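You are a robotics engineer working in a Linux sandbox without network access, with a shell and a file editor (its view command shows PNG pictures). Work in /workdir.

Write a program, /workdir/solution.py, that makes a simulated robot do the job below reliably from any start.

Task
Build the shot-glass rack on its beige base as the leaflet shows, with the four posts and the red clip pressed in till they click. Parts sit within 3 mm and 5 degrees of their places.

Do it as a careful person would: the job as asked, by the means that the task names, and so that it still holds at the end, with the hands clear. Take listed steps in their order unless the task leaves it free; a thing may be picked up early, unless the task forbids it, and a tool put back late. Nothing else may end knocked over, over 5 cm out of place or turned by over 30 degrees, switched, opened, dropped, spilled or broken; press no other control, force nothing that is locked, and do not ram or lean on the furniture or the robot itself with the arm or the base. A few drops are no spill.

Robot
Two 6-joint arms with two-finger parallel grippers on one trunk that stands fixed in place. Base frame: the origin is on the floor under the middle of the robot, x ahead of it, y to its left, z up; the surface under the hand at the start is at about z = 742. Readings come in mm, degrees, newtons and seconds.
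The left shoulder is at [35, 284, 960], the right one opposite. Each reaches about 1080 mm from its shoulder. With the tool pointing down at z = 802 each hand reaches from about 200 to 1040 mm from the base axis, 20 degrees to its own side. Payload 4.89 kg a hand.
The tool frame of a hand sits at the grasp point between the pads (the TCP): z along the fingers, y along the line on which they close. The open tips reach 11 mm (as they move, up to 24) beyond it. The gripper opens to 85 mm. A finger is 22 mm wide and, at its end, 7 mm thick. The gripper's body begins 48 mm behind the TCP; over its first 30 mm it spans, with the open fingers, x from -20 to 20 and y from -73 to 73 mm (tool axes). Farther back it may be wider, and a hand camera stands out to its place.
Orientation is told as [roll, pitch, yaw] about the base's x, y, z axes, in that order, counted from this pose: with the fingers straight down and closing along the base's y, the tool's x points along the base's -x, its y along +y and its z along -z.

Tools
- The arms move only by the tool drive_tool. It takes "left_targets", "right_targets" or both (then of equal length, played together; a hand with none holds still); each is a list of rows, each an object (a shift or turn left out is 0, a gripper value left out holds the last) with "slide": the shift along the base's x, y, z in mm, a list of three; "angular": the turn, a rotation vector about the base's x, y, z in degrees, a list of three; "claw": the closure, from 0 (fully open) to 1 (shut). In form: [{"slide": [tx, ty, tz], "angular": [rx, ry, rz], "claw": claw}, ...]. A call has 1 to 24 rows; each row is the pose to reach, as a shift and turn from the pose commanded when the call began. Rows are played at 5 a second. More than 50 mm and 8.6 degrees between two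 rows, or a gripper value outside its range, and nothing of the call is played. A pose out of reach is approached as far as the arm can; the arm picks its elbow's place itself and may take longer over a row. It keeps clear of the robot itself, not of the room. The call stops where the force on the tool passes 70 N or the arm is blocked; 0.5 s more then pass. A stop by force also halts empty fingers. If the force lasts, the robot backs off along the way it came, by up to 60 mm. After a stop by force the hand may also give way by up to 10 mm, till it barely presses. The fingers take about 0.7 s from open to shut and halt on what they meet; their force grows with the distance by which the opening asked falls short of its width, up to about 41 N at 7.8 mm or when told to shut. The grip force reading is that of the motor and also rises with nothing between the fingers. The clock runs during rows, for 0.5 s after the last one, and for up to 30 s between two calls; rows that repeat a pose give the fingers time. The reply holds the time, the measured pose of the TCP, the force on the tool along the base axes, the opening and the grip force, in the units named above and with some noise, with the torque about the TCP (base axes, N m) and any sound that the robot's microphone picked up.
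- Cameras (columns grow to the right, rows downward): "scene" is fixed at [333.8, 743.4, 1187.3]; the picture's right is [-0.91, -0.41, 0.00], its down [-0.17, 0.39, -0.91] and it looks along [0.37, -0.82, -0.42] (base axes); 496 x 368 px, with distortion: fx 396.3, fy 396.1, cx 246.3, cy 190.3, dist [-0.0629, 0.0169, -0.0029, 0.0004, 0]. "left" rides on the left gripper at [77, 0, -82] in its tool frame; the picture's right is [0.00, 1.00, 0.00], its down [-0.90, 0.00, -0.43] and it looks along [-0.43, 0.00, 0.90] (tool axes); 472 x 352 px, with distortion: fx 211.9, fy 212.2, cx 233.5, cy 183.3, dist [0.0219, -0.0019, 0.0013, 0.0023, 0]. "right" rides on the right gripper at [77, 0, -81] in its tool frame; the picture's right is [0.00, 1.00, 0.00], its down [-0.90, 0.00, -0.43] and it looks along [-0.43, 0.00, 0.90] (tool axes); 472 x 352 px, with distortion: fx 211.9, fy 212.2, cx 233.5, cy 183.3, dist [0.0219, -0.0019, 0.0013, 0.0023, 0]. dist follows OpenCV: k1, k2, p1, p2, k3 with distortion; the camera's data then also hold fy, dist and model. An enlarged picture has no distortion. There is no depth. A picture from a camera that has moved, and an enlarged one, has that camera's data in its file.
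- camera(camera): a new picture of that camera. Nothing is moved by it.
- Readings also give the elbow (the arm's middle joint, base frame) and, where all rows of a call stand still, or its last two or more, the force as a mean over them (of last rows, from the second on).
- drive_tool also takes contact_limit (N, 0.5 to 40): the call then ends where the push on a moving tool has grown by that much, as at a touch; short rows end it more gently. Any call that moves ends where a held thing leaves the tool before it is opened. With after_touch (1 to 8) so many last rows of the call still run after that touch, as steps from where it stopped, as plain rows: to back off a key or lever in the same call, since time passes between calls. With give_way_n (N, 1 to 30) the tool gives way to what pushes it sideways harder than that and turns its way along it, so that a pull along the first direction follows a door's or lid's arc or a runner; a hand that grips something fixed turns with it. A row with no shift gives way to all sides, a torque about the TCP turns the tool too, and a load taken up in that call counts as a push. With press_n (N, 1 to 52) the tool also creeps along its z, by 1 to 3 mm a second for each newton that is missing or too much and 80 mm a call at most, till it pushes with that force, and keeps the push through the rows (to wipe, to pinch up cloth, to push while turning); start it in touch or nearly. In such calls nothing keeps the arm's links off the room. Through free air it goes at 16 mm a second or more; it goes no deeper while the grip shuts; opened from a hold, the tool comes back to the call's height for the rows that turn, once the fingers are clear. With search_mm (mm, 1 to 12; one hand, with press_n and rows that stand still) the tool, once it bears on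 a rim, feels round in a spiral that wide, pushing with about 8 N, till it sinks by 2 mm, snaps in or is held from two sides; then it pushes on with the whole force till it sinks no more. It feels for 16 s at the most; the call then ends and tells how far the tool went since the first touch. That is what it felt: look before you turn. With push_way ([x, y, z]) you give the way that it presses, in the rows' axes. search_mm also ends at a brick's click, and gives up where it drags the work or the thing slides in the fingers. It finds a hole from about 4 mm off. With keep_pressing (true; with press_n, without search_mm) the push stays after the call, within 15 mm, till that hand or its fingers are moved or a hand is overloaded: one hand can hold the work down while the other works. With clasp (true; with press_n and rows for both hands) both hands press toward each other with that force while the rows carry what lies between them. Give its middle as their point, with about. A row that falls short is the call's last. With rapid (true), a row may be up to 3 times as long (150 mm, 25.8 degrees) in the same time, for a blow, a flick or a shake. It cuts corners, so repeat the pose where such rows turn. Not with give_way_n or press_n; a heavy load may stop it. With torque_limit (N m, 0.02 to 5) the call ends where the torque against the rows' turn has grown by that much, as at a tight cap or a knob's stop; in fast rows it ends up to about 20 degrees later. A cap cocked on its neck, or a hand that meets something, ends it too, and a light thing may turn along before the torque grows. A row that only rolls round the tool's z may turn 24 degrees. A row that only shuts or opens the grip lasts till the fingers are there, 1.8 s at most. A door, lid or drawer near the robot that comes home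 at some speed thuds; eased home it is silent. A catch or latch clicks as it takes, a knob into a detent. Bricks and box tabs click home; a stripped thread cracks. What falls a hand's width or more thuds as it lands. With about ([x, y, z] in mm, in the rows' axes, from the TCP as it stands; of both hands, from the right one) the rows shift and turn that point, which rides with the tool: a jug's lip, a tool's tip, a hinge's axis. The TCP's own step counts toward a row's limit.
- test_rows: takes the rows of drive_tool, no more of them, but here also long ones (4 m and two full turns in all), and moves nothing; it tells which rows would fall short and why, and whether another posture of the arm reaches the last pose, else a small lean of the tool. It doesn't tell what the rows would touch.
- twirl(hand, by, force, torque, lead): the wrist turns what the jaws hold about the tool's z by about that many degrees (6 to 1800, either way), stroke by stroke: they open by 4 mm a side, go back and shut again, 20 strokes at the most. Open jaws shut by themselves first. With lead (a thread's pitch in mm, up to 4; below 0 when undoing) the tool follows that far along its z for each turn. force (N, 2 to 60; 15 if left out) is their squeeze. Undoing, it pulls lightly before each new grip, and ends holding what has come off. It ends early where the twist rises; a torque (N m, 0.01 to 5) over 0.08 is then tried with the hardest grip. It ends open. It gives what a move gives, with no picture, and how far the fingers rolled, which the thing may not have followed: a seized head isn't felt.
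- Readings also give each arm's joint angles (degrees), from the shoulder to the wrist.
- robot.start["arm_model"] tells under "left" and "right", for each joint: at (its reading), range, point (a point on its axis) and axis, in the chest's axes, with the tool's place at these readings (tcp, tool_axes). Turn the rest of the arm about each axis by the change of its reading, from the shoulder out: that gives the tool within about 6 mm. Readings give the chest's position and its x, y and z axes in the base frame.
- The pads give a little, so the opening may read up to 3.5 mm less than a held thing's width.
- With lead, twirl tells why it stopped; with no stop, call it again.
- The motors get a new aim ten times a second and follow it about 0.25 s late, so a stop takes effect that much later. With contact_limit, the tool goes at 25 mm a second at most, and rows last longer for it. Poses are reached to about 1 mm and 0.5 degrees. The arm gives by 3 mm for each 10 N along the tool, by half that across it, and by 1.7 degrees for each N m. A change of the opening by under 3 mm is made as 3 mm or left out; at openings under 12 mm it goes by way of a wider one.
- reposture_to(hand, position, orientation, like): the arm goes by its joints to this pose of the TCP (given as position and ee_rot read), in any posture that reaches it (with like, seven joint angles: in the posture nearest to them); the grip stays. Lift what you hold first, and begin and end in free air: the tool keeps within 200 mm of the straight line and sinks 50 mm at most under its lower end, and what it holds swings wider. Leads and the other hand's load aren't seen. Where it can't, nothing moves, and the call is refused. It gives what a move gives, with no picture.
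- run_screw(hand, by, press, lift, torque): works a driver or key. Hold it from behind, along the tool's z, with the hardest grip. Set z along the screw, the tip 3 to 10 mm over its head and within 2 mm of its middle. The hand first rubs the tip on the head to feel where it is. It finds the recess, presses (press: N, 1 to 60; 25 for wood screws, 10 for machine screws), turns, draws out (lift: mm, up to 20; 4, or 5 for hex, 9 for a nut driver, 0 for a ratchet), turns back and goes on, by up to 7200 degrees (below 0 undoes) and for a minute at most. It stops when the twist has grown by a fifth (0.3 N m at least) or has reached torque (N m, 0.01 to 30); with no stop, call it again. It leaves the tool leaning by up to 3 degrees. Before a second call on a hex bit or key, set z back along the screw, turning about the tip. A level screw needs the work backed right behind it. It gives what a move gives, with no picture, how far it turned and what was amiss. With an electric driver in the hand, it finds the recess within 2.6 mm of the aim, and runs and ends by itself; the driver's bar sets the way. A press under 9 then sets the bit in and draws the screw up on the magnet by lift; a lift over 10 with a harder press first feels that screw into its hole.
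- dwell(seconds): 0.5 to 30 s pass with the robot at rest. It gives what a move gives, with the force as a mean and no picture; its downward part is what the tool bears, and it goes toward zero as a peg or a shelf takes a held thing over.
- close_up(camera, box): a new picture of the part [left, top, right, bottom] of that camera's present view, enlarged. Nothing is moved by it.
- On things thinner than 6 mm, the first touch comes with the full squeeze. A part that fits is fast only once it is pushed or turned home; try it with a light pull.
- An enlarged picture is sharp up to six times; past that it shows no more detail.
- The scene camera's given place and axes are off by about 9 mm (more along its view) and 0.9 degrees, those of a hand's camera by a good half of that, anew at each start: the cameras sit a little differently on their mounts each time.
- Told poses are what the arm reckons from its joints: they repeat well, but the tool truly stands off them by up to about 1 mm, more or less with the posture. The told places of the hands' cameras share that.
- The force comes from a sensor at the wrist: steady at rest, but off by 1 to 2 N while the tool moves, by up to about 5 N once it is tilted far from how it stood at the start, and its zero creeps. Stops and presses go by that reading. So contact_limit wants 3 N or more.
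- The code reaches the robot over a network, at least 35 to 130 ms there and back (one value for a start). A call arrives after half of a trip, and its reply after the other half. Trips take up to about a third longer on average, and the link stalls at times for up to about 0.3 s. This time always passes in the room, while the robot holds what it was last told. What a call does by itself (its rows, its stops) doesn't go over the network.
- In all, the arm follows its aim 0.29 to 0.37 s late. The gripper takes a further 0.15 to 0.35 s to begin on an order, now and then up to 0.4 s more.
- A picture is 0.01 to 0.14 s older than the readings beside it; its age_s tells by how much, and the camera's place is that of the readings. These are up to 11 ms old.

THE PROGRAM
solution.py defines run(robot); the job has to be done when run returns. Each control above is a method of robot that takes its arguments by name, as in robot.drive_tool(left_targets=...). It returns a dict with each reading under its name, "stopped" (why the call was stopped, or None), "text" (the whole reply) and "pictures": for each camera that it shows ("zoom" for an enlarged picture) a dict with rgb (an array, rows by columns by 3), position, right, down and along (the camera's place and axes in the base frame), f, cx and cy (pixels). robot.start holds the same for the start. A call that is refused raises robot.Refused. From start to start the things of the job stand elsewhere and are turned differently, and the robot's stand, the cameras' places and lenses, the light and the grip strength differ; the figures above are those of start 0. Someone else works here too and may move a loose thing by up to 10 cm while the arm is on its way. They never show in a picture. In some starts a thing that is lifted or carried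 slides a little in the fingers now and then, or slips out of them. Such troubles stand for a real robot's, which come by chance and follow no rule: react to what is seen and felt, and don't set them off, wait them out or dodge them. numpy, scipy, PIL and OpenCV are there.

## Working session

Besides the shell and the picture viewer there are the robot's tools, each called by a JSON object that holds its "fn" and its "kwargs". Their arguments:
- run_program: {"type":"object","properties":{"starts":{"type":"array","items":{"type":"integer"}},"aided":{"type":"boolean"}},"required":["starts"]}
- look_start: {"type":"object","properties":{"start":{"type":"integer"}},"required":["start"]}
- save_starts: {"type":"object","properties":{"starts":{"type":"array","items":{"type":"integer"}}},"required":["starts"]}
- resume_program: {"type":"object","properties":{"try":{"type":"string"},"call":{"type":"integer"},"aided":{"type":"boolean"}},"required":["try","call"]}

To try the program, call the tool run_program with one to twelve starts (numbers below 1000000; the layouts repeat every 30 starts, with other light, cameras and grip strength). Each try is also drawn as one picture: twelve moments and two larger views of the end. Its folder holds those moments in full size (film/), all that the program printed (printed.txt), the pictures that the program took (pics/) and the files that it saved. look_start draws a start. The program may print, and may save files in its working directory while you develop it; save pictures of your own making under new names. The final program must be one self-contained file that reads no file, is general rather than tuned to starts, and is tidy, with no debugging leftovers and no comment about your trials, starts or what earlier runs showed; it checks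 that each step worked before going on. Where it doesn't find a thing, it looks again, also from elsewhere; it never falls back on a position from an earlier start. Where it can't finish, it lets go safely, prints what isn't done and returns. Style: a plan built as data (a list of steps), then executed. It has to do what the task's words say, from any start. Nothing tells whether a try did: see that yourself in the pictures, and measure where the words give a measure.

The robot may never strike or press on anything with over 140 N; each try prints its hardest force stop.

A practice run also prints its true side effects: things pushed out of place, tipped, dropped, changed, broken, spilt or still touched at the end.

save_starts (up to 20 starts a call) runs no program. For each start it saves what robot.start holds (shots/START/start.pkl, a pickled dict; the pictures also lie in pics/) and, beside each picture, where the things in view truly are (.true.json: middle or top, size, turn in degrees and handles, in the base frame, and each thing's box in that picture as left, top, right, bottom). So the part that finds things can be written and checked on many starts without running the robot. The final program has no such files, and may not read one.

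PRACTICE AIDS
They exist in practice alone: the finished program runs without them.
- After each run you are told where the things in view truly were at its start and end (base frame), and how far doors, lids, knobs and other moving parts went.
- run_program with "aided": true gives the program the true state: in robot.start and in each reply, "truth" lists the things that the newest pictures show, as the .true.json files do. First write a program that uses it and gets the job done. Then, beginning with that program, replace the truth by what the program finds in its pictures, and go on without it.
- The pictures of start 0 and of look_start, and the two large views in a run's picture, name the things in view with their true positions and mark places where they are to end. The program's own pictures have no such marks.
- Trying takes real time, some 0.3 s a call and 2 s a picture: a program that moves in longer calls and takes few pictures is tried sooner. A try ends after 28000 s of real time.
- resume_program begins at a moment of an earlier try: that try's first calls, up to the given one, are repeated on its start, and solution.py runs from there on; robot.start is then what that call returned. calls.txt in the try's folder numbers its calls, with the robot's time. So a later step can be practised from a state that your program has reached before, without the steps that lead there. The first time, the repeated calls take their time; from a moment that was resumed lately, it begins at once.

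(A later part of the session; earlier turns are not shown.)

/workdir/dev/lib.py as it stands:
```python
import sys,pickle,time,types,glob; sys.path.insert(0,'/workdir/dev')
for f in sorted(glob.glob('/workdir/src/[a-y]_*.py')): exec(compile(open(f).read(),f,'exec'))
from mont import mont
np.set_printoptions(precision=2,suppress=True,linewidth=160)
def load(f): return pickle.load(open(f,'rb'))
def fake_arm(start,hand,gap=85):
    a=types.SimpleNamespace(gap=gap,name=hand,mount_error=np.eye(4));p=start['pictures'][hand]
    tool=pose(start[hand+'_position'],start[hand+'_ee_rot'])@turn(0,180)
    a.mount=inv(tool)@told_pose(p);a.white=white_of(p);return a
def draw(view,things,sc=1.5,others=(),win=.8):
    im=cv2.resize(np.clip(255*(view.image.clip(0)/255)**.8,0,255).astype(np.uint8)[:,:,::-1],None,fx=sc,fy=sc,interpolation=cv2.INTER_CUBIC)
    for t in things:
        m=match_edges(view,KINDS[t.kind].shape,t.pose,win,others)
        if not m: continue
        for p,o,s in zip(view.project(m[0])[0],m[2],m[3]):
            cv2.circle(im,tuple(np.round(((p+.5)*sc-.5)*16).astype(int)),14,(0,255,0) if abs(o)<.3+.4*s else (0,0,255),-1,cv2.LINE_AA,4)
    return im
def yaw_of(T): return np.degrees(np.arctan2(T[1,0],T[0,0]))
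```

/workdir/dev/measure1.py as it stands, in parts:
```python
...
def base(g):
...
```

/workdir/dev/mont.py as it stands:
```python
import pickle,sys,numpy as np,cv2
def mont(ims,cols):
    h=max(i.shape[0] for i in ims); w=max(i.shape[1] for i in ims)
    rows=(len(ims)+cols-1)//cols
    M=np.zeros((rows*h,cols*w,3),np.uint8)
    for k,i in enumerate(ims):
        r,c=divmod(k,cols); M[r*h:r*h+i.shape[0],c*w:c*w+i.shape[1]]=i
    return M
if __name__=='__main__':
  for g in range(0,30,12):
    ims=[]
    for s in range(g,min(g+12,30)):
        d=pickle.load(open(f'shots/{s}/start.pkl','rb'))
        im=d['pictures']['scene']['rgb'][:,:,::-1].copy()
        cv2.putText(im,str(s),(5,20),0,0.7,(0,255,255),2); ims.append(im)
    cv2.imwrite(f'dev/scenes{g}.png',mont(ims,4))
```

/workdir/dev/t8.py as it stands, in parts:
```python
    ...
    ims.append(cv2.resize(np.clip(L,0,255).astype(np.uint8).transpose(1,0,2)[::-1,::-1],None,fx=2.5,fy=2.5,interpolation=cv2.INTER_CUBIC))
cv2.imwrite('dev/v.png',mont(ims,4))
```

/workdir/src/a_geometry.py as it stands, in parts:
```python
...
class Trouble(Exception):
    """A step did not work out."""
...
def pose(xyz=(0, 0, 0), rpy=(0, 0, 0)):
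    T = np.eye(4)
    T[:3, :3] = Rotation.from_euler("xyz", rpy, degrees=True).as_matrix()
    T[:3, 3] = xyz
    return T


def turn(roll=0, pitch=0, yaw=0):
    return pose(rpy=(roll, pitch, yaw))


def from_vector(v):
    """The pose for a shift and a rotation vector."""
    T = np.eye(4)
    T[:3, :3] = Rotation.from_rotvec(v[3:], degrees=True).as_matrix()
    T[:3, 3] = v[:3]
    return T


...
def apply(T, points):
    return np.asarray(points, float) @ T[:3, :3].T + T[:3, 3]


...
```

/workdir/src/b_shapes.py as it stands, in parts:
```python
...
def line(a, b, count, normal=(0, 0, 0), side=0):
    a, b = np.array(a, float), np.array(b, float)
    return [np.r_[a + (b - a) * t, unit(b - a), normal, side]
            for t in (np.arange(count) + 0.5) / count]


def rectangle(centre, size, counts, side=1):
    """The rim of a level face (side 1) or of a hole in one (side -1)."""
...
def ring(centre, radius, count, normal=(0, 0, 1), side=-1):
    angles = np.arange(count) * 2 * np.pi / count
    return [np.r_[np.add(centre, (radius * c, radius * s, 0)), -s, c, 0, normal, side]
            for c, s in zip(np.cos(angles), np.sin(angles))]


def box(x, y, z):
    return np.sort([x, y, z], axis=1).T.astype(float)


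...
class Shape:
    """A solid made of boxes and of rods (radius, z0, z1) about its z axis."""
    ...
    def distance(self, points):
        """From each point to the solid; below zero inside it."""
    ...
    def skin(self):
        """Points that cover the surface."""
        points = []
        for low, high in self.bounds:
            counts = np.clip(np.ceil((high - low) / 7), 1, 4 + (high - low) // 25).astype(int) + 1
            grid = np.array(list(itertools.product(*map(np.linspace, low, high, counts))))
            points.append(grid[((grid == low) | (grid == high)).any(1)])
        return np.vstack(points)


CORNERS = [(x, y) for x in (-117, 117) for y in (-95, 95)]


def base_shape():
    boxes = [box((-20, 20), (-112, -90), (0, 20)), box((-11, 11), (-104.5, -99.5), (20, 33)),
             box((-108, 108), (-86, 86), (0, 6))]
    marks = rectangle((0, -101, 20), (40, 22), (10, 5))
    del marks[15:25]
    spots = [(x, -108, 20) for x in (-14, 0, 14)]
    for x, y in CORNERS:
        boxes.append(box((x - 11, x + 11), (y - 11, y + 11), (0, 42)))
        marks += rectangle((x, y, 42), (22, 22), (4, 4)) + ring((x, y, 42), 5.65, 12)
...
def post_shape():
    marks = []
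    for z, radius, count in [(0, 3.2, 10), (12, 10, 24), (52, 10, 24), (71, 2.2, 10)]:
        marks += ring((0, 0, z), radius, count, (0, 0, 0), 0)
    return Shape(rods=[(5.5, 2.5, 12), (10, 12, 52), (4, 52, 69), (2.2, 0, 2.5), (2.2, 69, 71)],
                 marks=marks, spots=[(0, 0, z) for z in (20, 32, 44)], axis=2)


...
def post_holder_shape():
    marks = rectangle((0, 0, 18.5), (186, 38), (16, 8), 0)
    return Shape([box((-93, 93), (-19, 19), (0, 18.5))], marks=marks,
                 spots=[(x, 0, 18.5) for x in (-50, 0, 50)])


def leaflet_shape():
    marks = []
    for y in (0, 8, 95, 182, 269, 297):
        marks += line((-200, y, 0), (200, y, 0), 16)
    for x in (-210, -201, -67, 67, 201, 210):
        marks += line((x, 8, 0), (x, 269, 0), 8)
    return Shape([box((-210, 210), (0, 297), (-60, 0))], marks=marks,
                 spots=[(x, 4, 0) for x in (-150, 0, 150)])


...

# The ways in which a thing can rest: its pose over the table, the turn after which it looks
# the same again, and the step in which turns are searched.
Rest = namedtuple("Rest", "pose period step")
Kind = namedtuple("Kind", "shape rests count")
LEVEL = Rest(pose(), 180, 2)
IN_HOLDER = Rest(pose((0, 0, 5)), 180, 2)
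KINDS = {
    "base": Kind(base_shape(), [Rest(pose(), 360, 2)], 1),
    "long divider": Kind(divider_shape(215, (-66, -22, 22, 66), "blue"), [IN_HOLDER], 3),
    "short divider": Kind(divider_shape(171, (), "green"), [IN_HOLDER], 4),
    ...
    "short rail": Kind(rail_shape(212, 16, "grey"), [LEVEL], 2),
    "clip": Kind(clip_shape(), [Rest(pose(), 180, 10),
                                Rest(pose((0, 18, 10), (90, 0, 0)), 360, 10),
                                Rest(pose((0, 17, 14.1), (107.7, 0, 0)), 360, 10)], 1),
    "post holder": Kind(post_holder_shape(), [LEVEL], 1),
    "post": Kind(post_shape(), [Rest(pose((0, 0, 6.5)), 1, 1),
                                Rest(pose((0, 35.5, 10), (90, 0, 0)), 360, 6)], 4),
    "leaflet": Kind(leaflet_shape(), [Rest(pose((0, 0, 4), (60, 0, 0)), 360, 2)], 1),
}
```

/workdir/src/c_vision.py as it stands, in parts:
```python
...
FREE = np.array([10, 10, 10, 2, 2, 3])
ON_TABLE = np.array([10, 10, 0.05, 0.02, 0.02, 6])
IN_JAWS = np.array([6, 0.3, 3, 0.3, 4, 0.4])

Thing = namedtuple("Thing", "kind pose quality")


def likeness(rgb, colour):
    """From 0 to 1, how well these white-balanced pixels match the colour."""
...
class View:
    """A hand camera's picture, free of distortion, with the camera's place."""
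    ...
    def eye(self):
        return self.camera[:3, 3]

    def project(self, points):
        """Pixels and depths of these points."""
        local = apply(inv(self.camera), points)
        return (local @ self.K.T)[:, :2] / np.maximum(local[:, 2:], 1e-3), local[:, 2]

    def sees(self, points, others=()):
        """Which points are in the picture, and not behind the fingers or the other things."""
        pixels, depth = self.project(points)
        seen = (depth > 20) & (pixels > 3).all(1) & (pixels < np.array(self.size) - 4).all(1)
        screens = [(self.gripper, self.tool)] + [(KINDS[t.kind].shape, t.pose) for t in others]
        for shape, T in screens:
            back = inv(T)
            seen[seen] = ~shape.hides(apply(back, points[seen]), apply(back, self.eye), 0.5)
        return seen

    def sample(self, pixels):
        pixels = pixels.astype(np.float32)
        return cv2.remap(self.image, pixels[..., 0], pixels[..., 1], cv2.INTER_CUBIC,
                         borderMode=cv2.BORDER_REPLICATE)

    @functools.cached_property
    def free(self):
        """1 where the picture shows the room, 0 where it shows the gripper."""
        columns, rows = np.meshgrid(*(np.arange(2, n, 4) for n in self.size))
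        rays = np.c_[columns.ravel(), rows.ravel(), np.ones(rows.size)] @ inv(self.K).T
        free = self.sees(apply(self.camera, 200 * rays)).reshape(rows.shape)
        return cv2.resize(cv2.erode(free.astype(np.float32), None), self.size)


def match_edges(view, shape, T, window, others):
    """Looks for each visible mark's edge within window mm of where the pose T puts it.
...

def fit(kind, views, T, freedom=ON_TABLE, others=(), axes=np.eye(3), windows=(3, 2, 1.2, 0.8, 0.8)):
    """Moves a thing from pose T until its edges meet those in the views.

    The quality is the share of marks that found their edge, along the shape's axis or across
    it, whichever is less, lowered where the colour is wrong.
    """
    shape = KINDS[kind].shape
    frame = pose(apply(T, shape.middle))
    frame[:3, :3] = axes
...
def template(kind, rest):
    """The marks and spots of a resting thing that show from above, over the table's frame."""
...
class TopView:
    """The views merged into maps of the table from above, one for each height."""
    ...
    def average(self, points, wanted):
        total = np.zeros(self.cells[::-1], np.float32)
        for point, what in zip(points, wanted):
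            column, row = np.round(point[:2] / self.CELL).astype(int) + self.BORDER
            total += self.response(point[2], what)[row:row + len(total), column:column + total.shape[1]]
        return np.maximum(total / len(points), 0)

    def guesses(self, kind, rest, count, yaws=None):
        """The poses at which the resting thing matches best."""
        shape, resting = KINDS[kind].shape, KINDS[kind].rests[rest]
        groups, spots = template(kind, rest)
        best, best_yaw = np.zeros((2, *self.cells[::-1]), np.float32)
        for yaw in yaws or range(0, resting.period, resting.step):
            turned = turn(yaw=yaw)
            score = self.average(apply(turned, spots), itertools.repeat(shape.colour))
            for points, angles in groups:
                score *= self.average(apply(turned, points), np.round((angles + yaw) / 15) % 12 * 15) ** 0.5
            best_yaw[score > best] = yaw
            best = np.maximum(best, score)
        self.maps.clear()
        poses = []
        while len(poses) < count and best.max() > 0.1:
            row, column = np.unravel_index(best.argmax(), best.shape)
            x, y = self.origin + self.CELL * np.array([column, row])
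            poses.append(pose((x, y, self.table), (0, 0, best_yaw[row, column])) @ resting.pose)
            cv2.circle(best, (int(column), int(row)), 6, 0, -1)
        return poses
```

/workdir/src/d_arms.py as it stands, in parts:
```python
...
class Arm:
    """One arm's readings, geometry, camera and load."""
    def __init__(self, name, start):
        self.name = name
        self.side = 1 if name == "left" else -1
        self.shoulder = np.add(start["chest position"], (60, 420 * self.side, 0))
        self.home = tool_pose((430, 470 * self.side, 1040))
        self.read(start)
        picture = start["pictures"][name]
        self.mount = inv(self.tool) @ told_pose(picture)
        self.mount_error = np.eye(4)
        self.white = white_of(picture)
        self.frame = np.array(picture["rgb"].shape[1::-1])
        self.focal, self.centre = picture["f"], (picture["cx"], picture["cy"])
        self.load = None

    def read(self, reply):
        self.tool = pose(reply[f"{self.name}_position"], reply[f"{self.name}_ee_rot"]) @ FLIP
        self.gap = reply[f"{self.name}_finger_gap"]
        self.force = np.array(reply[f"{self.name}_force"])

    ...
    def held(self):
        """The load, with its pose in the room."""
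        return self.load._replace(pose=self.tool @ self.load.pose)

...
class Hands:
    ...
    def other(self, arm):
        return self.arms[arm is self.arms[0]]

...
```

```bash
cd /workdir && python3 - <<'E'
s=open('/workdir/src/b_shapes.py').read()
s=s.replace('''        points = []
        for low, high in self.bounds:
            counts = np.clip(np.ceil((high - low) / 7), 1, 4 + (high - low) // 25).astype(int) + 1
            grid = np.array(list(itertools.product(*map(np.linspace, low, high, counts))))
            points.append(grid[((grid == low) | (grid == high)).any(1)])
        return np.vstack(points)
''','''        points = []
        for low, high in self.boxes:
            counts = np.clip(np.ceil((high - low) / 7), 1, 4 + (high - low) // 25).astype(int) + 1
            grid = np.array(list(itertools.product(*map(np.linspace, low, high, counts))))
            points.extend(grid[((grid == low) | (grid == high)).any(1)])
        for r, z0, z1 in self.rods:
            points += [mark[:3] for z in np.linspace(z0, z1, 4) for mark in ring((0, 0, z), r, 10)]
        return np.array(points)

    def clearance(self, T, other, other_T, enough=30):
        """The gap between this solid at pose T and another, as far as it is less than enough."""
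        relative = inv(other_T) @ T
        points = apply(relative, self.skin)
        points = points[((points > other.low - enough) & (points < other.high + enough)).all(1)]
        if not len(points):
            return enough
        return min(enough, other.distance(points).min(),
                   self.distance(apply(inv(relative), other.skin)).min())
''')
s=s.replace('''def leaflet_shape():''','''def pump_stand_shape():
    """The neighbouring job's stand, with the room that its pumps take."""
    return Shape([box((-87.5, 87.5), (-58, 58), (0, 26)), box((-75, 75), (-44, 44), (26, 135))],
                 marks=rectangle((0, 0, 26), (175, 116), (16, 12), 0),
                 spots=[(x, y, 26) for x in (-83, 83) for y in (-53, 53)])


def leaflet_shape():''')
s=s.replace('''    "post holder": Kind(post_holder_shape(), [LEVEL], 1),
    "post": Kind(post_shape(), [Rest(pose((0, 0, 6.5)), 1, 1),
                                Rest(pose((0, 35.5, 10), (90, 0, 0)), 360, 6)], 4),
    "leaflet": Kind(leaflet_shape(), [Rest(pose((0, 0, 4), (60, 0, 0)), 360, 2)], 1),
}''','''    "post holder": Kind(post_holder_shape(), [LEVEL], 1),
    "post": Kind(post_shape(), [Rest(pose((0, 32, 10), (90, 0, 0)), range(0, 360, 6))], 4),
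}
HOLDER_HOLES = [pose((x, 0, 6.5)) for x in (-75, -25, 25, 75)]''')
s=s.replace('''# The ways in which a thing can rest: its pose over the table, the turn after which it looks
# the same again, and the step in which turns are searched.
Rest = namedtuple("Rest", "pose period step")''','''# A way in which a thing can rest: its pose over the table, and the turns that are searched.
Rest = namedtuple("Rest", "pose yaws")''')
s=s.replace('''LEVEL = Rest(pose(), 180, 2)
IN_HOLDER = Rest(pose((0, 0, 5)), 180, 2)
KINDS = {
    "base": Kind(base_shape(), [Rest(pose(), 360, 2)], 1),
''','''LEVEL = Rest(pose(), range(0, 180, 2))
IN_HOLDER = Rest(pose((0, 0, 5)), range(0, 180, 2))
KINDS = {
    "base": Kind(base_shape(), [Rest(pose(), range(0, 360, 2))], 1),
    "leaflet": Kind(leaflet_shape(), [Rest(pose((0, 0, 4), (60, 0, 0)), range(250, 290))], 1),
    "pump stand": Kind(pump_stand_shape(), [Rest(pose(), range(-20, 20, 2))], 1),
''')
s=s.replace('''[Rest(pose(), 180, 10),
                                Rest(pose((0, 18, 10), (90, 0, 0)), 360, 10),
                                Rest(pose((0, 17, 14.1), (107.7, 0, 0)), 360, 10)], 1),''','''[Rest(pose(), range(0, 180, 10)),
                                Rest(pose((0, 18, 10), (90, 0, 0)), range(0, 360, 10)),
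                                Rest(pose((0, 17, 14.1), (107.7, 0, 0)), range(0, 360, 10))], 1),''')
open('/workdir/src/b_shapes.py','w').write(s)

s=open('/workdir/src/c_vision.py').read()
s=s.replace('''Thing = namedtuple("Thing", "kind pose quality")
''','''

class Thing:
    """Something of a known kind at a pose, and how well the pictures bore that out."""

    def __init__(self, kind, T, quality=1):
        self.kind, self.pose, self.quality = kind, T, quality
        self.shape = KINDS[kind].shape

    @property
    def middle(self):
        return apply(self.pose, self.shape.middle)

    def corners(self, margin=0):
        limits = zip(self.shape.low - margin, self.shape.high + margin)
        return apply(self.pose, list(itertools.product(*limits)))

    def moved(self, T):
        return Thing(self.kind, T @ self.pose, self.quality)
''')
s=s.replace("[(KINDS[t.kind].shape, t.pose) for t in others]","[(t.shape, t.pose) for t in others]")
a=s.index('    def guesses(')
s=s[:a]+'''    def guesses(self, kind, rest, count, taken=(), yaws=None):
        """The poses at which the resting thing matches best, outside the things in taken."""
        shape, resting = KINDS[kind].shape, KINDS[kind].rests[rest]
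        groups, spots = template(kind, rest)
        best, best_yaw = np.zeros((2, *self.cells[::-1]), np.float32)
        for yaw in resting.yaws if yaws is None else yaws:
            turned = turn(yaw=yaw)
            score = self.average(apply(turned, spots), itertools.repeat(shape.colour))
            for points, angles in groups:
                wanted = np.round((angles + yaw) / 15) % 12 * 15
                score *= np.sqrt(self.average(apply(turned, points), wanted))
            best_yaw[score > best] = yaw
            best = np.maximum(best, score)
        self.maps.clear()
        for thing in taken:
            outline = np.round((thing.corners()[:, :2] - self.origin) / self.CELL).astype(np.int32)
            cv2.fillConvexPoly(best, cv2.convexHull(outline), 0)
        poses = []
        while len(poses) < count and best.max() > 0.1:
            row, column = np.unravel_index(best.argmax(), best.shape)
            x, y = self.origin + self.CELL * np.array([column, row])
            poses.append(pose((x, y, self.table), (0, 0, best_yaw[row, column])))
            cv2.circle(best, (int(column), int(row)), 6, 0, -1)
        return poses

    def best_views(self, thing):
        """The views that show a thing most sharply."""
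        def merit(view):
            return view.sees(thing.corners()).mean() ** 2 * view.f / norm(view.eye - thing.middle) ** 2

        return sorted(self.views, key=merit)[-3:]

    def find(self, kind, taken=()):
        """Things of this kind that are not among those taken, the clearest first."""
        found = []
        for number, rest in enumerate(KINDS[kind].rests):
            for T in self.guesses(kind, number, 4 * KINDS[kind].count, taken):
                views = self.best_views(Thing(kind, T @ rest.pose))
                ends = (0, 180) if np.ptp(rest.yaws) > 180 else (0,)
                found += [fit(kind, views, T @ turn(yaw=end) @ rest.pose) for end in ends]
        kept = []
        for thing in sorted(found, key=lambda t: -t.quality):
            if all(thing.shape.clearance(thing.pose, t.shape, t.pose) > -1 for t in kept):
                kept.append(thing)
        return kept


def sight_base(view, base):
    """Where the base seems to be in the view of a camera whose mounting is not known yet."""
    middle, yaw = base.pose[:2, 3], np.degrees(np.arctan2(base.pose[1, 0], base.pose[0, 0]))
    found = []
    for height in base.pose[2, 3] + np.arange(-21, 22, 7):
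        top = TopView([view], height, middle - 36, middle + 36)
        for T in top.guesses("base", 0, 1, yaws=yaw + np.arange(-4.5, 5, 1.5)):
            found.append(fit("base", [view], T, FREE, windows=(4, 3, 2, 1.5, 1, 0.8, 0.8)))
    return max(found, key=lambda t: t.quality, default=Thing("base", base.pose, 0))


def calibrate(arms, views, base):
    """Sets the cameras' mounting errors so that all views put the base at one place."""
    sightings = [(view, sight_base(view, base)) for view in views]
    sightings = [(view, inv(view.camera) @ t.pose) for view, t in sightings if t.quality > 0.6]
    if any(sum(view.arm is arm for view, _ in sightings) < 2 for arm in arms):
        raise Trouble("the base does not show clearly enough to calibrate the cameras")
    points = np.array([(x, y, 42) for x, y in CORNERS])

    def unpack(x, arm):
        own = x[1:].reshape(2, 9)[arms.index(arm)]
        return own[:6], base.pose @ pose((own[6], own[7], x[0]), (0, 0, own[8]))

    def misses(x):
        found = [x[:1] / 2] + [unpack(x, arm)[0] / np.repeat([6, 0.6], 3) for arm in arms]
        for view, sighting in sightings:
            error, T = unpack(x, view.arm)
            seen = view.told @ from_vector(error) @ sighting
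            found.append(2 * (apply(seen, points) - apply(T, points)).ravel())
        return np.concatenate(found)

    x = least_squares(misses, np.zeros(19)).x
    for arm in arms:
        error, T = unpack(x, arm)
        arm.mount_error = from_vector(error)
    return max((fit("base", views, T @ turn(yaw=end)) for end in (0, 180)), key=lambda t: t.quality)


'''
open('/workdir/src/c_vision.py','w').write(s)
s=open('/workdir/src/d_arms.py').read()
s=s.replace("return self.load._replace(pose=self.tool @ self.load.pose)","return self.load.moved(self.tool)")
s=s.replace("(430, 470 * self.side, 1040)","(380, 450 * self.side, 1100)")
open('/workdir/src/d_arms.py','w').write(s)
E
cat > dev/sv.py <<'E'
from lib import *
def survey(s,verbose=False):
    d=load(sorted(glob.glob(f'runs/*_start{s}/survey.pkl'))[-1]);arms={h:Arm(h,d['start']) for h in('left','right')}
    V=[(tag,h,View(p,arms[h])) for tag,h,p,_ in d['out']];sv=[v for t,h,v in V if t=='survey'];zv=[v for t,h,v in V if t=='zoom'];cv=[v for t,h,v in V if t=='cal']
    top=TopView(sv,741.5,(400,-300),(880,300));g=top.guesses('base',0,1)
    B=calibrate(list(arms.values()),cv,Thing('base',g[0]))
    if verbose: print('base',B.pose[:3,3],yaw_of(B.pose),B.quality,fit('base',cv,B.pose@turn(yaw=180)).quality,[(t['centre'],t['yaw']) for t in d['truth'] if 'base' in t['name']])
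    d['arms']=list(arms.values());d['cv']=cv
    return d,sv,zv,B
def show(v,sc=1): return draw(v,[],sc)
E
cat > dev/t4.py <<'E'
from sv import *
for s in map(int,sys.argv[1:]):
    t0=time.time();d,sv,zv,B=survey(s,True)
    top=TopView(sv+zv,B.pose[2,3],(420,-560),(980,640));known=[B];line=[]
    for k,K in list(KINDS.items())[1:]:
        f=top.find(k,known);known+=[t for t in f[:K.count] if t.quality>.5 or k!='post']
        line.append(k[:7]+' '+' '.join('%.2f'%t.quality for t in f[:K.count])+' | '+' '.join('%.2f'%t.quality for t in f[K.count:K.count+1]))
        if k=='post':
            H=[t for t in known if t.kind=='post holder'][0]
            f=[fit('post',top.best_views(Thing('post',H.pose@h)),H.pose@h) for h in HOLDER_HOLES];line.append('st '+' '.join('%.2f'%t.quality for t in f));known+=[t for t in f if t.quality>.5]
    print(s,round(time.time()-t0),' ; '.join(line))
    pickle.dump([(t.kind,t.pose) for t in known],open(f'dev/known{s}.pkl','wb'))
    for t in d['truth']:
        e=min(norm(x.middle-t['centre']) for x in known)
        if e>2.5 and 'base' not in t['name']: print('   miss',t['name'],t['centre'],round(e,1))
E
python3 dev/t4.py 0 1 2 3 4 5 6 7 8 9
```

```text
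base [667.06 -21.47 741.17] -83.67328300058713 0.6702870442203258 0.6423584173778123 [([663.0, -22.0, 762.0], -83.0)]
0 19 leaflet 0.47 | 0.30 ; pump st 0.60 | 0.42 ; long di 0.70 0.67 0.29 | 0.28 ; short d 0.62 0.52 0.43 0.38 | 0.33 ; long ra 0.59 0.54 |  ; short r 0.48 0.45 | 0.44 ; clip 0.45 | 0.30 ; post ho 0.76 | 0.27 ; post 0.54 0.36 0.36 0.34 | 0.33 ; st 0.71 0.11 0.73 0.74
   miss long divider [651.0, -291.0, 771.0] 32.5
   miss short divider [675.0, -355.0, 771.0] 16.0
   miss corner post [855.0, 216.0, 751.0] 2.6
base [551.09 -14.68 742.06] -90.43124226401314 0.654796511627907 0.6268115942028986 [([548.0, -14.0, 762.0], -90.0)]
1 18 leaflet 0.41 | 0.25 ; pump st 0.72 |  ; long di 0.68 0.48 0.40 | 0.29 ; short d 0.74 0.43 0.33 0.29 | 0.26 ; long ra 0.71 0.47 |  ; short r 0.83 0.46 | 0.25 ; clip 0.45 | 0.33 ; post ho 0.56 | 0.41 ; post 0.79 0.68 0.43 0.39 | 0.38 ; st 0.03 0.10 0.00 0.10
   miss long divider [576.0, -390.0, 771.0] 33.5
   miss corner post [761.0, -99.0, 751.0] 50.6
   miss corner post [723.0, -43.0, 783.0] 81.1
base [553.09 105.31 740.88] -8.294316484462273 0.7957479119210327 0.7643020594965675 [([554.0, 102.0, 762.0], -8.0)]
2 19 leaflet 0.50 | 0.20 ; pump st 0.51 | 0.18 ; long di 0.92 0.57 0.49 | 0.40 ; short d 0.92 0.83 0.79 0.62 | 0.38 ; long ra 0.70 0.59 |  ; short r 0.52 0.51 | 0.30 ; clip 0.62 | 0.32 ; post ho 0.58 | 0.51 ; post 0.63 0.60 0.51 0.37 | 0.35 ; st 0.03 0.11 0.15 0.12
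   miss corner post [638.0, 257.0, 751.0] 114.7
base [568.74   2.31 741.06] -85.17803199802151 0.9454148471615721 0.9167872648335745 [([565.0, 3.0, 762.0], -85.0)]
3 19 leaflet 0.41 | 0.23 ; pump st 0.72 | 0.29 ; long di 0.81 0.79 0.67 | 0.58 ; short d 0.79 0.77 0.70 0.67 | 0.19 ; long ra 0.69 0.61 |  ; short r 0.71 0.64 | 0.19 ; clip 0.54 | 0.36 ; post ho 0.59 | 0.41 ; post 0.73 0.50 0.44 0.38 | 0.35 ; st 0.17 0.47 0.43 0.20
   miss corner post [749.0, 54.0, 783.0] 41.1
   miss corner post [745.0, 4.0, 783.0] 41.3
   miss corner post [744.0, -86.0, 751.0] 49.4
base [592.02 104.73 740.88] 16.74557464842516 0.7623762376237624 0.7212490479817213 [([593.0, 102.0, 762.0], 17.0)]
4 18 leaflet 0.48 |  ; pump st 0.47 | 0.31 ; long di 0.79 0.49 0.48 | 0.47 ; short d 0.79 0.78 0.74 0.68 | 0.34 ; long ra 0.64 |  ; short r 0.72 0.34 | 0.28 ; clip 0.58 | 0.31 ; post ho 0.61 | 0.45 ; post 0.75 0.74 0.36 0.35 | 0.32 ; st 0.16 0.72 0.69 0.17
   miss long divider [692.0, -136.0, 771.0] 34.5
   miss long rail [682.0, 382.0, 749.0] 70.4
   miss short rail [705.0, 435.0, 749.0] 103.4
base [616.22 -97.42 740.69] 90.6817352395849 0.666157372039725 0.6300844205679201 [([619.0, -98.0, 762.0], 91.0)]
5 19 leaflet 0.36 |  ; pump st 0.60 | 0.35 ; long di 0.75 0.59 0.50 | 0.24 ; short d 0.71 0.67 0.67 0.61 | 0.40 ; long ra 0.68 0.65 |  ; short r 0.58 0.49 | 0.25 ; clip 0.57 | 0.34 ; post ho 0.68 | 0.36 ; post 0.67 0.64 0.39 0.36 | 0.35 ; st 0.14 0.43 0.52 0.08
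   miss corner post [776.0, -48.0, 783.0] 41.9
base [582.92   4.08 741.14] -93.7268031244515 0.9592933947772657 0.9159021406727829 [([580.0, 4.0, 762.0], -94.0)]
6 17 leaflet 0.52 | 0.27 ; pump st 0.59 | 0.47 ; long di 0.81 0.67 0.67 | 0.64 ; short d 0.92 0.81 0.81 0.72 | 0.26 ; long ra 0.89 0.69 |  ; short r 0.83 0.80 | 0.31 ; clip 0.60 | 0.29 ; post ho 0.73 | 0.41 ; post 0.63 0.63 0.54 0.46 | 0.40 ; st 0.78 0.06 0.80 0.22
base [577.47  13.99 741.22] -89.8823931129827 0.8204379562043795 0.8046477850399419 [([574.0, 13.0, 762.0], -90.0)]
7 15 leaflet 0.60 | 0.41 ; pump st 0.68 | 0.32 ; long di 0.93 0.89 0.83 | 0.43 ; short d 0.88 0.83 0.81 0.77 | 0.31 ; long ra 0.84 0.82 |  ; short r 0.83 0.75 | 0.25 ; clip 0.57 | 0.32 ; post ho 0.98 | 0.41 ; post 0.87 0.72 0.71 0.51 | 0.46 ; st 0.21 0.79 0.11 0.19
base [575.53  78.67 741.14] -86.69228803048682 0.8694706308919506 0.8478731074260994 [([573.0, 78.0, 762.0], -87.0)]
8 16 leaflet 0.55 | 0.28 ; pump st 0.92 | 0.12 ; long di 0.85 0.65 0.59 | 0.58 ; short d 0.83 0.74 0.66 0.62 | 0.31 ; long ra 0.84 0.71 |  ; short r 0.79 0.66 | 0.29 ; clip 0.61 | 0.37 ; post ho 0.59 | 0.24 ; post 0.82 0.72 0.42 0.37 | 0.36 ; st 0.05 0.05 0.86 0.78
   miss long divider [519.0, -109.0, 771.0] 33.4
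base [559.7   -9.88 741.76] -95.95231298061572 0.859253499222395 0.8451463790446841 [([556.0, -10.0, 762.0], -96.0)]
9 17 leaflet 0.50 | 0.22 ; pump st 0.88 | 0.31 ; long di 0.86 0.79 0.71 | 0.70 ; short d 0.96 0.77 0.68 0.65 | 0.34 ; long ra 0.78 0.78 |  ; short r 0.88 0.80 | 0.34 ; clip 0.74 | 0.38 ; post ho 0.59 | 0.39 ; post 0.71 0.69 0.66 0.49 | 0.38 ; st 0.84 0.12 0.05 0.00
   miss long divider [530.0, -374.0, 771.0] 33.9
```

```bash
cd /workdir && python3 - <<'E'
s=open('/workdir/src/c_vision.py').read()
a=s.index('def fit(');b=s.index('@functools.cache\ndef template')
s=s[:a]+'''def fit(thing, view, freedom=ON_TABLE, others=(), axes=np.eye(3), windows=(3, 2, 1.2, 0.8, 0.8)):
    """Moves a thing until its edges meet those in the view.

    The quality is the share of marks that found their edge, along the shape's axis or across
    it, whichever is less, lowered where the colour is wrong.
    """
    frame = pose(thing.middle)
    frame[:3, :3] = axes
    T, v = thing.pose, np.zeros(6)
    for window in (*windows, None):
        matches = match_edges(view, thing.shape, T, window or windows[-1], others)
        if not matches:
            return Thing(thing.kind, T, 0)
        points, way, offset, pixel_size, lengthwise = matches
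        if window is None:
            break
        found = ~np.isnan(offset)
        levers = apply(inv(frame), points[found]) - v[:3]
        way, offset = way[found] @ axes, offset[found]
        jacobian = np.c_[way, np.radians(np.cross(levers, way))]
        noise = 0.15 + 0.3 * pixel_size[found]
        step = np.zeros(6)
        for scale in (1, 0.5, 0.25):
            miss = offset - jacobian @ step
            weight = 0.2 / noise ** 2 / (1 + (miss / np.maximum(noise, window * scale)) ** 2) ** 2
            normal = jacobian.T @ (jacobian * weight[:, None]) + np.diag(freedom ** -2.0)
            step = np.linalg.solve(normal, jacobian.T @ (weight * offset) - v / freedom ** 2)
        v += step
        T = frame @ from_vector(v) @ inv(frame) @ thing.pose
    good = np.abs(np.nan_to_num(offset, nan=9)) < 0.3 + 0.4 * pixel_size
    share = min(good[group].sum() / (group.sum() + 1) for group in (lengthwise, ~lengthwise))
    spots = apply(T, thing.shape.spots)
    pixels = view.project(spots[view.sees(spots, others)])[0]
    if len(pixels):
        share *= min(1, 2 * likeness(view.sample(pixels[None]), thing.shape.colour).mean())
    return Thing(thing.kind, T, share)


def best_of(things):
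    return max(things, key=lambda thing: thing.quality)


'''+s[b:]
a=s.index('    def best_views(');b=s.index('def calibrate(')
s=s[:a]+'''    def confirm(self, thing, others=()):
        """Fits a thing in the views that show it most sharply; two of them have to agree."""
        def merit(view):
            return view.sees(thing.corners()).mean() ** 2 * view.f / norm(view.eye - thing.middle) ** 2

        fits = [fit(thing, view, others=others) for view in sorted(self.views, key=merit)[-3:]]
        return Thing(thing.kind, best_of(fits).pose, np.mean(sorted(t.quality for t in fits)[-2:]))

    def find(self, kind, taken=()):
        """Things of this kind that are not among those taken, the clearest first."""
        found = []
        for number, rest in enumerate(KINDS[kind].rests):
            ends = (0, 180) if np.ptp(rest.yaws) > 180 else (0,)
            for T in self.guesses(kind, number, 4 * KINDS[kind].count, taken):
                found += [self.confirm(Thing(kind, T @ turn(yaw=end) @ rest.pose)) for end in ends]
        kept = []
        for thing in sorted(found, key=lambda t: -t.quality):
            if all(thing.clearance(other) > (-1 if kind == "post" else 4) for other in kept):
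                kept.append(thing)
        return kept


def sight_base(view, base):
    """Where the base seems to be in the view of a camera whose mounting is not known yet."""
    middle, yaw = base.pose[:2, 3], np.degrees(np.arctan2(base.pose[1, 0], base.pose[0, 0]))
    best = Thing("base", base.pose, 0)
    for height in base.pose[2, 3] + np.array([0, 7, -7, 14, -14, 21, -21]):
        top = TopView([view], height, middle - 36, middle + 36)
        for T in top.guesses("base", 0, 1, yaws=yaw + np.arange(-4.5, 5, 1.5)):
            best = best_of([best, fit(Thing("base", T), view, FREE, windows=WIDE_WINDOWS)])
        if best.quality > 0.85:
            break
    return best


'''+s[b:]
s=s.replace('''    return max((fit("base", views, T @ turn(yaw=end)) for end in (0, 180)), key=lambda t: t.quality)
''','''    ends = [Thing("base", T @ turn(yaw=end)) for end in (0, 180)]
    return max(ends, key=lambda base: sum(fit(base, view).quality for view in views))
''')
s=s.replace('''    def moved(self, T):
''','''    def clearance(self, other):
        return self.shape.clearance(self.pose, other.shape, other.pose)

    def moved(self, T):
''')
s=s.replace('''IN_JAWS = np.array([6, 0.3, 3, 0.3, 4, 0.4])
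''','''IN_JAWS = np.array([6, 0.3, 3, 0.3, 4, 0.4])
WIDE_WINDOWS = (5, 4, 3, 2, 1.5, 1, 0.8, 0.8)
''')
open('/workdir/src/c_vision.py','w').write(s)
E
sed -i "s/B.quality,fit('base',cv,B.pose@turn(yaw=180)).quality/[np.mean([fit(Thing('base',B.pose@turn(yaw=e)),v).quality for v in cv]).round(2) for e in(0,180)]/" dev/sv.py
sed -i "s/f=\[fit('post',top.best_views(Thing('post',H.pose@h)),H.pose@h) for/f=[top.confirm(Thing('post',H.pose@h)) for/; s/survey(s,True)/survey(s)/" dev/t4.py
(python3 dev/t4.py 0 1 2 3 4 > /tmp/a.txt & python3 dev/t4.py 5 6 7 8 9 > /tmp/b.txt; wait; cat /tmp/a.txt /tmp/b.txt)
```

```text
0 16 leaflet 0.52 | 0.29 ; pump st 0.86 | 0.44 ; long di 0.88 0.67 0.54 |  ; short d 0.77 0.70 0.63 0.50 |  ; long ra 0.96 0.92 |  ; short r 0.95 0.84 | 0.42 ; clip 0.54 | 0.31 ; post ho 0.85 | 0.37 ; post 0.68 0.47 0.43 0.41 | 0.40 ; st 0.82 0.19 0.89 0.86
   miss long divider [651.0, -291.0, 771.0] 35.9
   miss short divider [663.0, -323.0, 771.0] 17.9
   miss short rail [630.0, 237.0, 749.0] 3.0
   miss corner post [855.0, 216.0, 751.0] 2.7
1 16 leaflet 0.58 |  ; pump st 0.88 | 0.28 ; long di 0.75 0.68 0.63 |  ; short d 0.87 0.81 0.63 0.51 |  ; long ra 0.74 0.74 |  ; short r 0.87 0.68 | 0.33 ; clip 0.59 | 0.35 ; post ho 0.93 | 0.48 ; post 0.84 0.80 0.56 0.49 | 0.48 ; st 0.42 0.03 0.00 0.07
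   miss corner post [761.0, -99.0, 751.0] 7.8
   miss corner post [723.0, -43.0, 783.0] 73.8
2 16 leaflet 0.60 | 0.24 ; pump st 0.88 | 0.15 ; long di 0.90 0.77 0.65 |  ; short d 0.87 0.87 0.84 0.79 |  ; long ra 0.76 0.68 |  ; short r 0.83 0.78 | 0.35 ; clip 0.68 | 0.15 ; post ho 0.94 | 0.64 ; post 0.76 0.70 0.65 0.59 | 0.49 ; st 0.09 0.05 0.02 0.15
3 17 leaflet 0.48 | 0.24 ; pump st 0.80 | 0.56 ; long di 0.89 0.86 0.75 |  ; short d 0.86 0.81 0.81 0.63 | 0.29 ; long ra 0.71 0.71 |  ; short r 0.80 0.72 | 0.31 ; clip 0.69 | 0.36 ; post ho 0.93 | 0.42 ; post 0.81 0.49 0.49 0.42 | 0.42 ; st 0.09 0.90 0.41 0.07
   miss corner post [749.0, 54.0, 783.0] 42.0
   miss corner post [744.0, -86.0, 751.0] 49.0
4 15 leaflet 0.54 | 0.22 ; pump st 0.87 | 0.50 ; long di 0.83 0.73 0.65 |  ; short d 0.92 0.86 0.84 0.76 |  ; long ra 0.81 0.77 |  ; short r 0.83 0.82 | 0.43 ; clip 0.65 | 0.37 ; post ho 0.86 | 0.57 ; post 0.81 0.72 0.47 0.42 | 0.41 ; st 0.14 0.85 0.82 0.22
5 16 leaflet 0.46 | 0.26 ; pump st 0.88 | 0.43 ; long di 0.83 0.67 0.64 |  ; short d 0.83 0.78 0.71 0.68 |  ; long ra 0.80 0.75 |  ; short r 0.81 0.67 | 0.27 ; clip 0.70 | 0.38 ; post ho 0.90 | 0.47 ; post 0.73 0.63 0.52 0.44 | 0.43 ; st 0.04 0.34 0.86 0.14
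   miss long divider [673.0, -343.0, 771.0] 4.4
   miss corner post [776.0, -48.0, 783.0] 41.7
6 16 leaflet 0.64 | 0.29 ; pump st 0.83 | 0.44 ; long di 0.89 0.73 0.59 |  ; short d 0.88 0.88 0.84 0.83 |  ; long ra 0.94 0.76 |  ; short r 0.93 0.91 | 0.39 ; clip 0.65 | 0.39 ; post ho 0.92 | 0.38 ; post 0.79 0.67 0.52 0.52 | 0.44 ; st 0.41 0.08 0.35 0.08
   miss corner post [743.0, 50.0, 783.0] 41.3
   miss corner post [743.0, -50.0, 783.0] 81.5
7 16 leaflet 0.61 | 0.44 ; pump st 0.68 | 0.42 ; long di 0.90 0.90 0.82 |  ; short d 0.91 0.83 0.82 0.73 |  ; long ra 0.93 0.86 |  ; short r 0.96 0.93 | 0.33 ; clip 0.56 | 0.42 ; post ho 0.94 | 0.54 ; post 0.89 0.86 0.81 0.56 | 0.52 ; st 0.08 0.86 0.08 0.11
   miss long divider [574.0, -353.0, 771.0] 3.2
8 16 leaflet 0.52 | 0.32 ; pump st 0.86 | 0.23 ; long di 0.82 0.72 0.70 |  ; short d 0.88 0.79 0.66 0.64 |  ; long ra 0.92 0.74 |  ; short r 0.90 0.82 | 0.32 ; clip 0.73 | 0.44 ; post ho 0.82 | 0.37 ; post 0.88 0.78 0.41 0.40 | 0.39 ; st 0.03 0.05 0.41 0.40
   miss corner post [743.0, 200.0, 783.0] 64.0
   miss corner post [743.0, 150.0, 783.0] 40.5
9 16 leaflet 0.50 | 0.34 ; pump st 0.84 | 0.33 ; long di 0.94 0.94 0.90 |  ; short d 0.93 0.86 0.81 0.68 |  ; long ra 0.84 0.82 |  ; short r 0.93 0.89 | 0.36 ; clip 0.73 | 0.35 ; post ho 0.94 | 0.55 ; post 0.77 0.67 0.67 0.48 | 0.45 ; st 0.42 0.13 0.01 0.05
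   miss corner post [743.0, -50.0, 783.0] 81.3
```

```bash
cd /workdir && python3 - <<'E'
s=open('/workdir/src/c_vision.py').read()
s=s.replace('''    share = min(good[group].sum() / (group.sum() + 1) for group in (lengthwise, ~lengthwise))
''','''    groups = [~lengthwise, lengthwise] if lengthwise.sum() > 6 else [~lengthwise]
    share = min(good[group].sum() / (group.sum() + 1) for group in groups)
''')
open('/workdir/src/c_vision.py','w').write(s)
E
cat > dev/t5.py <<'E'
from sv import *
ims=[]
for s in map(int,sys.argv[1:]):
    d,sv,zv,B=survey(s)
    top=TopView(sv+zv,B.pose[2,3],(420,-560),(980,640))
    known=[Thing(k,T) for k,T in load(f'dev/known{s}.pkl') if k!='post']
    for t in top.find('post',known)[:5]:
        v=max(zv,key=lambda v:v.sees(t.corners()).mean()**2/norm(v.eye-t.middle)**2);t2=fit(t,v)
        p=(v.project(t.middle[None])[0][0]+.5)*3-.5
        im=cv2.getRectSubPix(draw(v,[t2],3),(300,300),tuple(p));cv2.putText(im,'%d %.2f %.2f'%(s,t.quality,t2.quality),(3,14),0,.5,(0,255,255));ims.append(im)
cv2.imwrite('dev/v.png',mont(ims,5))
E
python3 dev/t5.py 1 3 6
```

```text
(no output)
```

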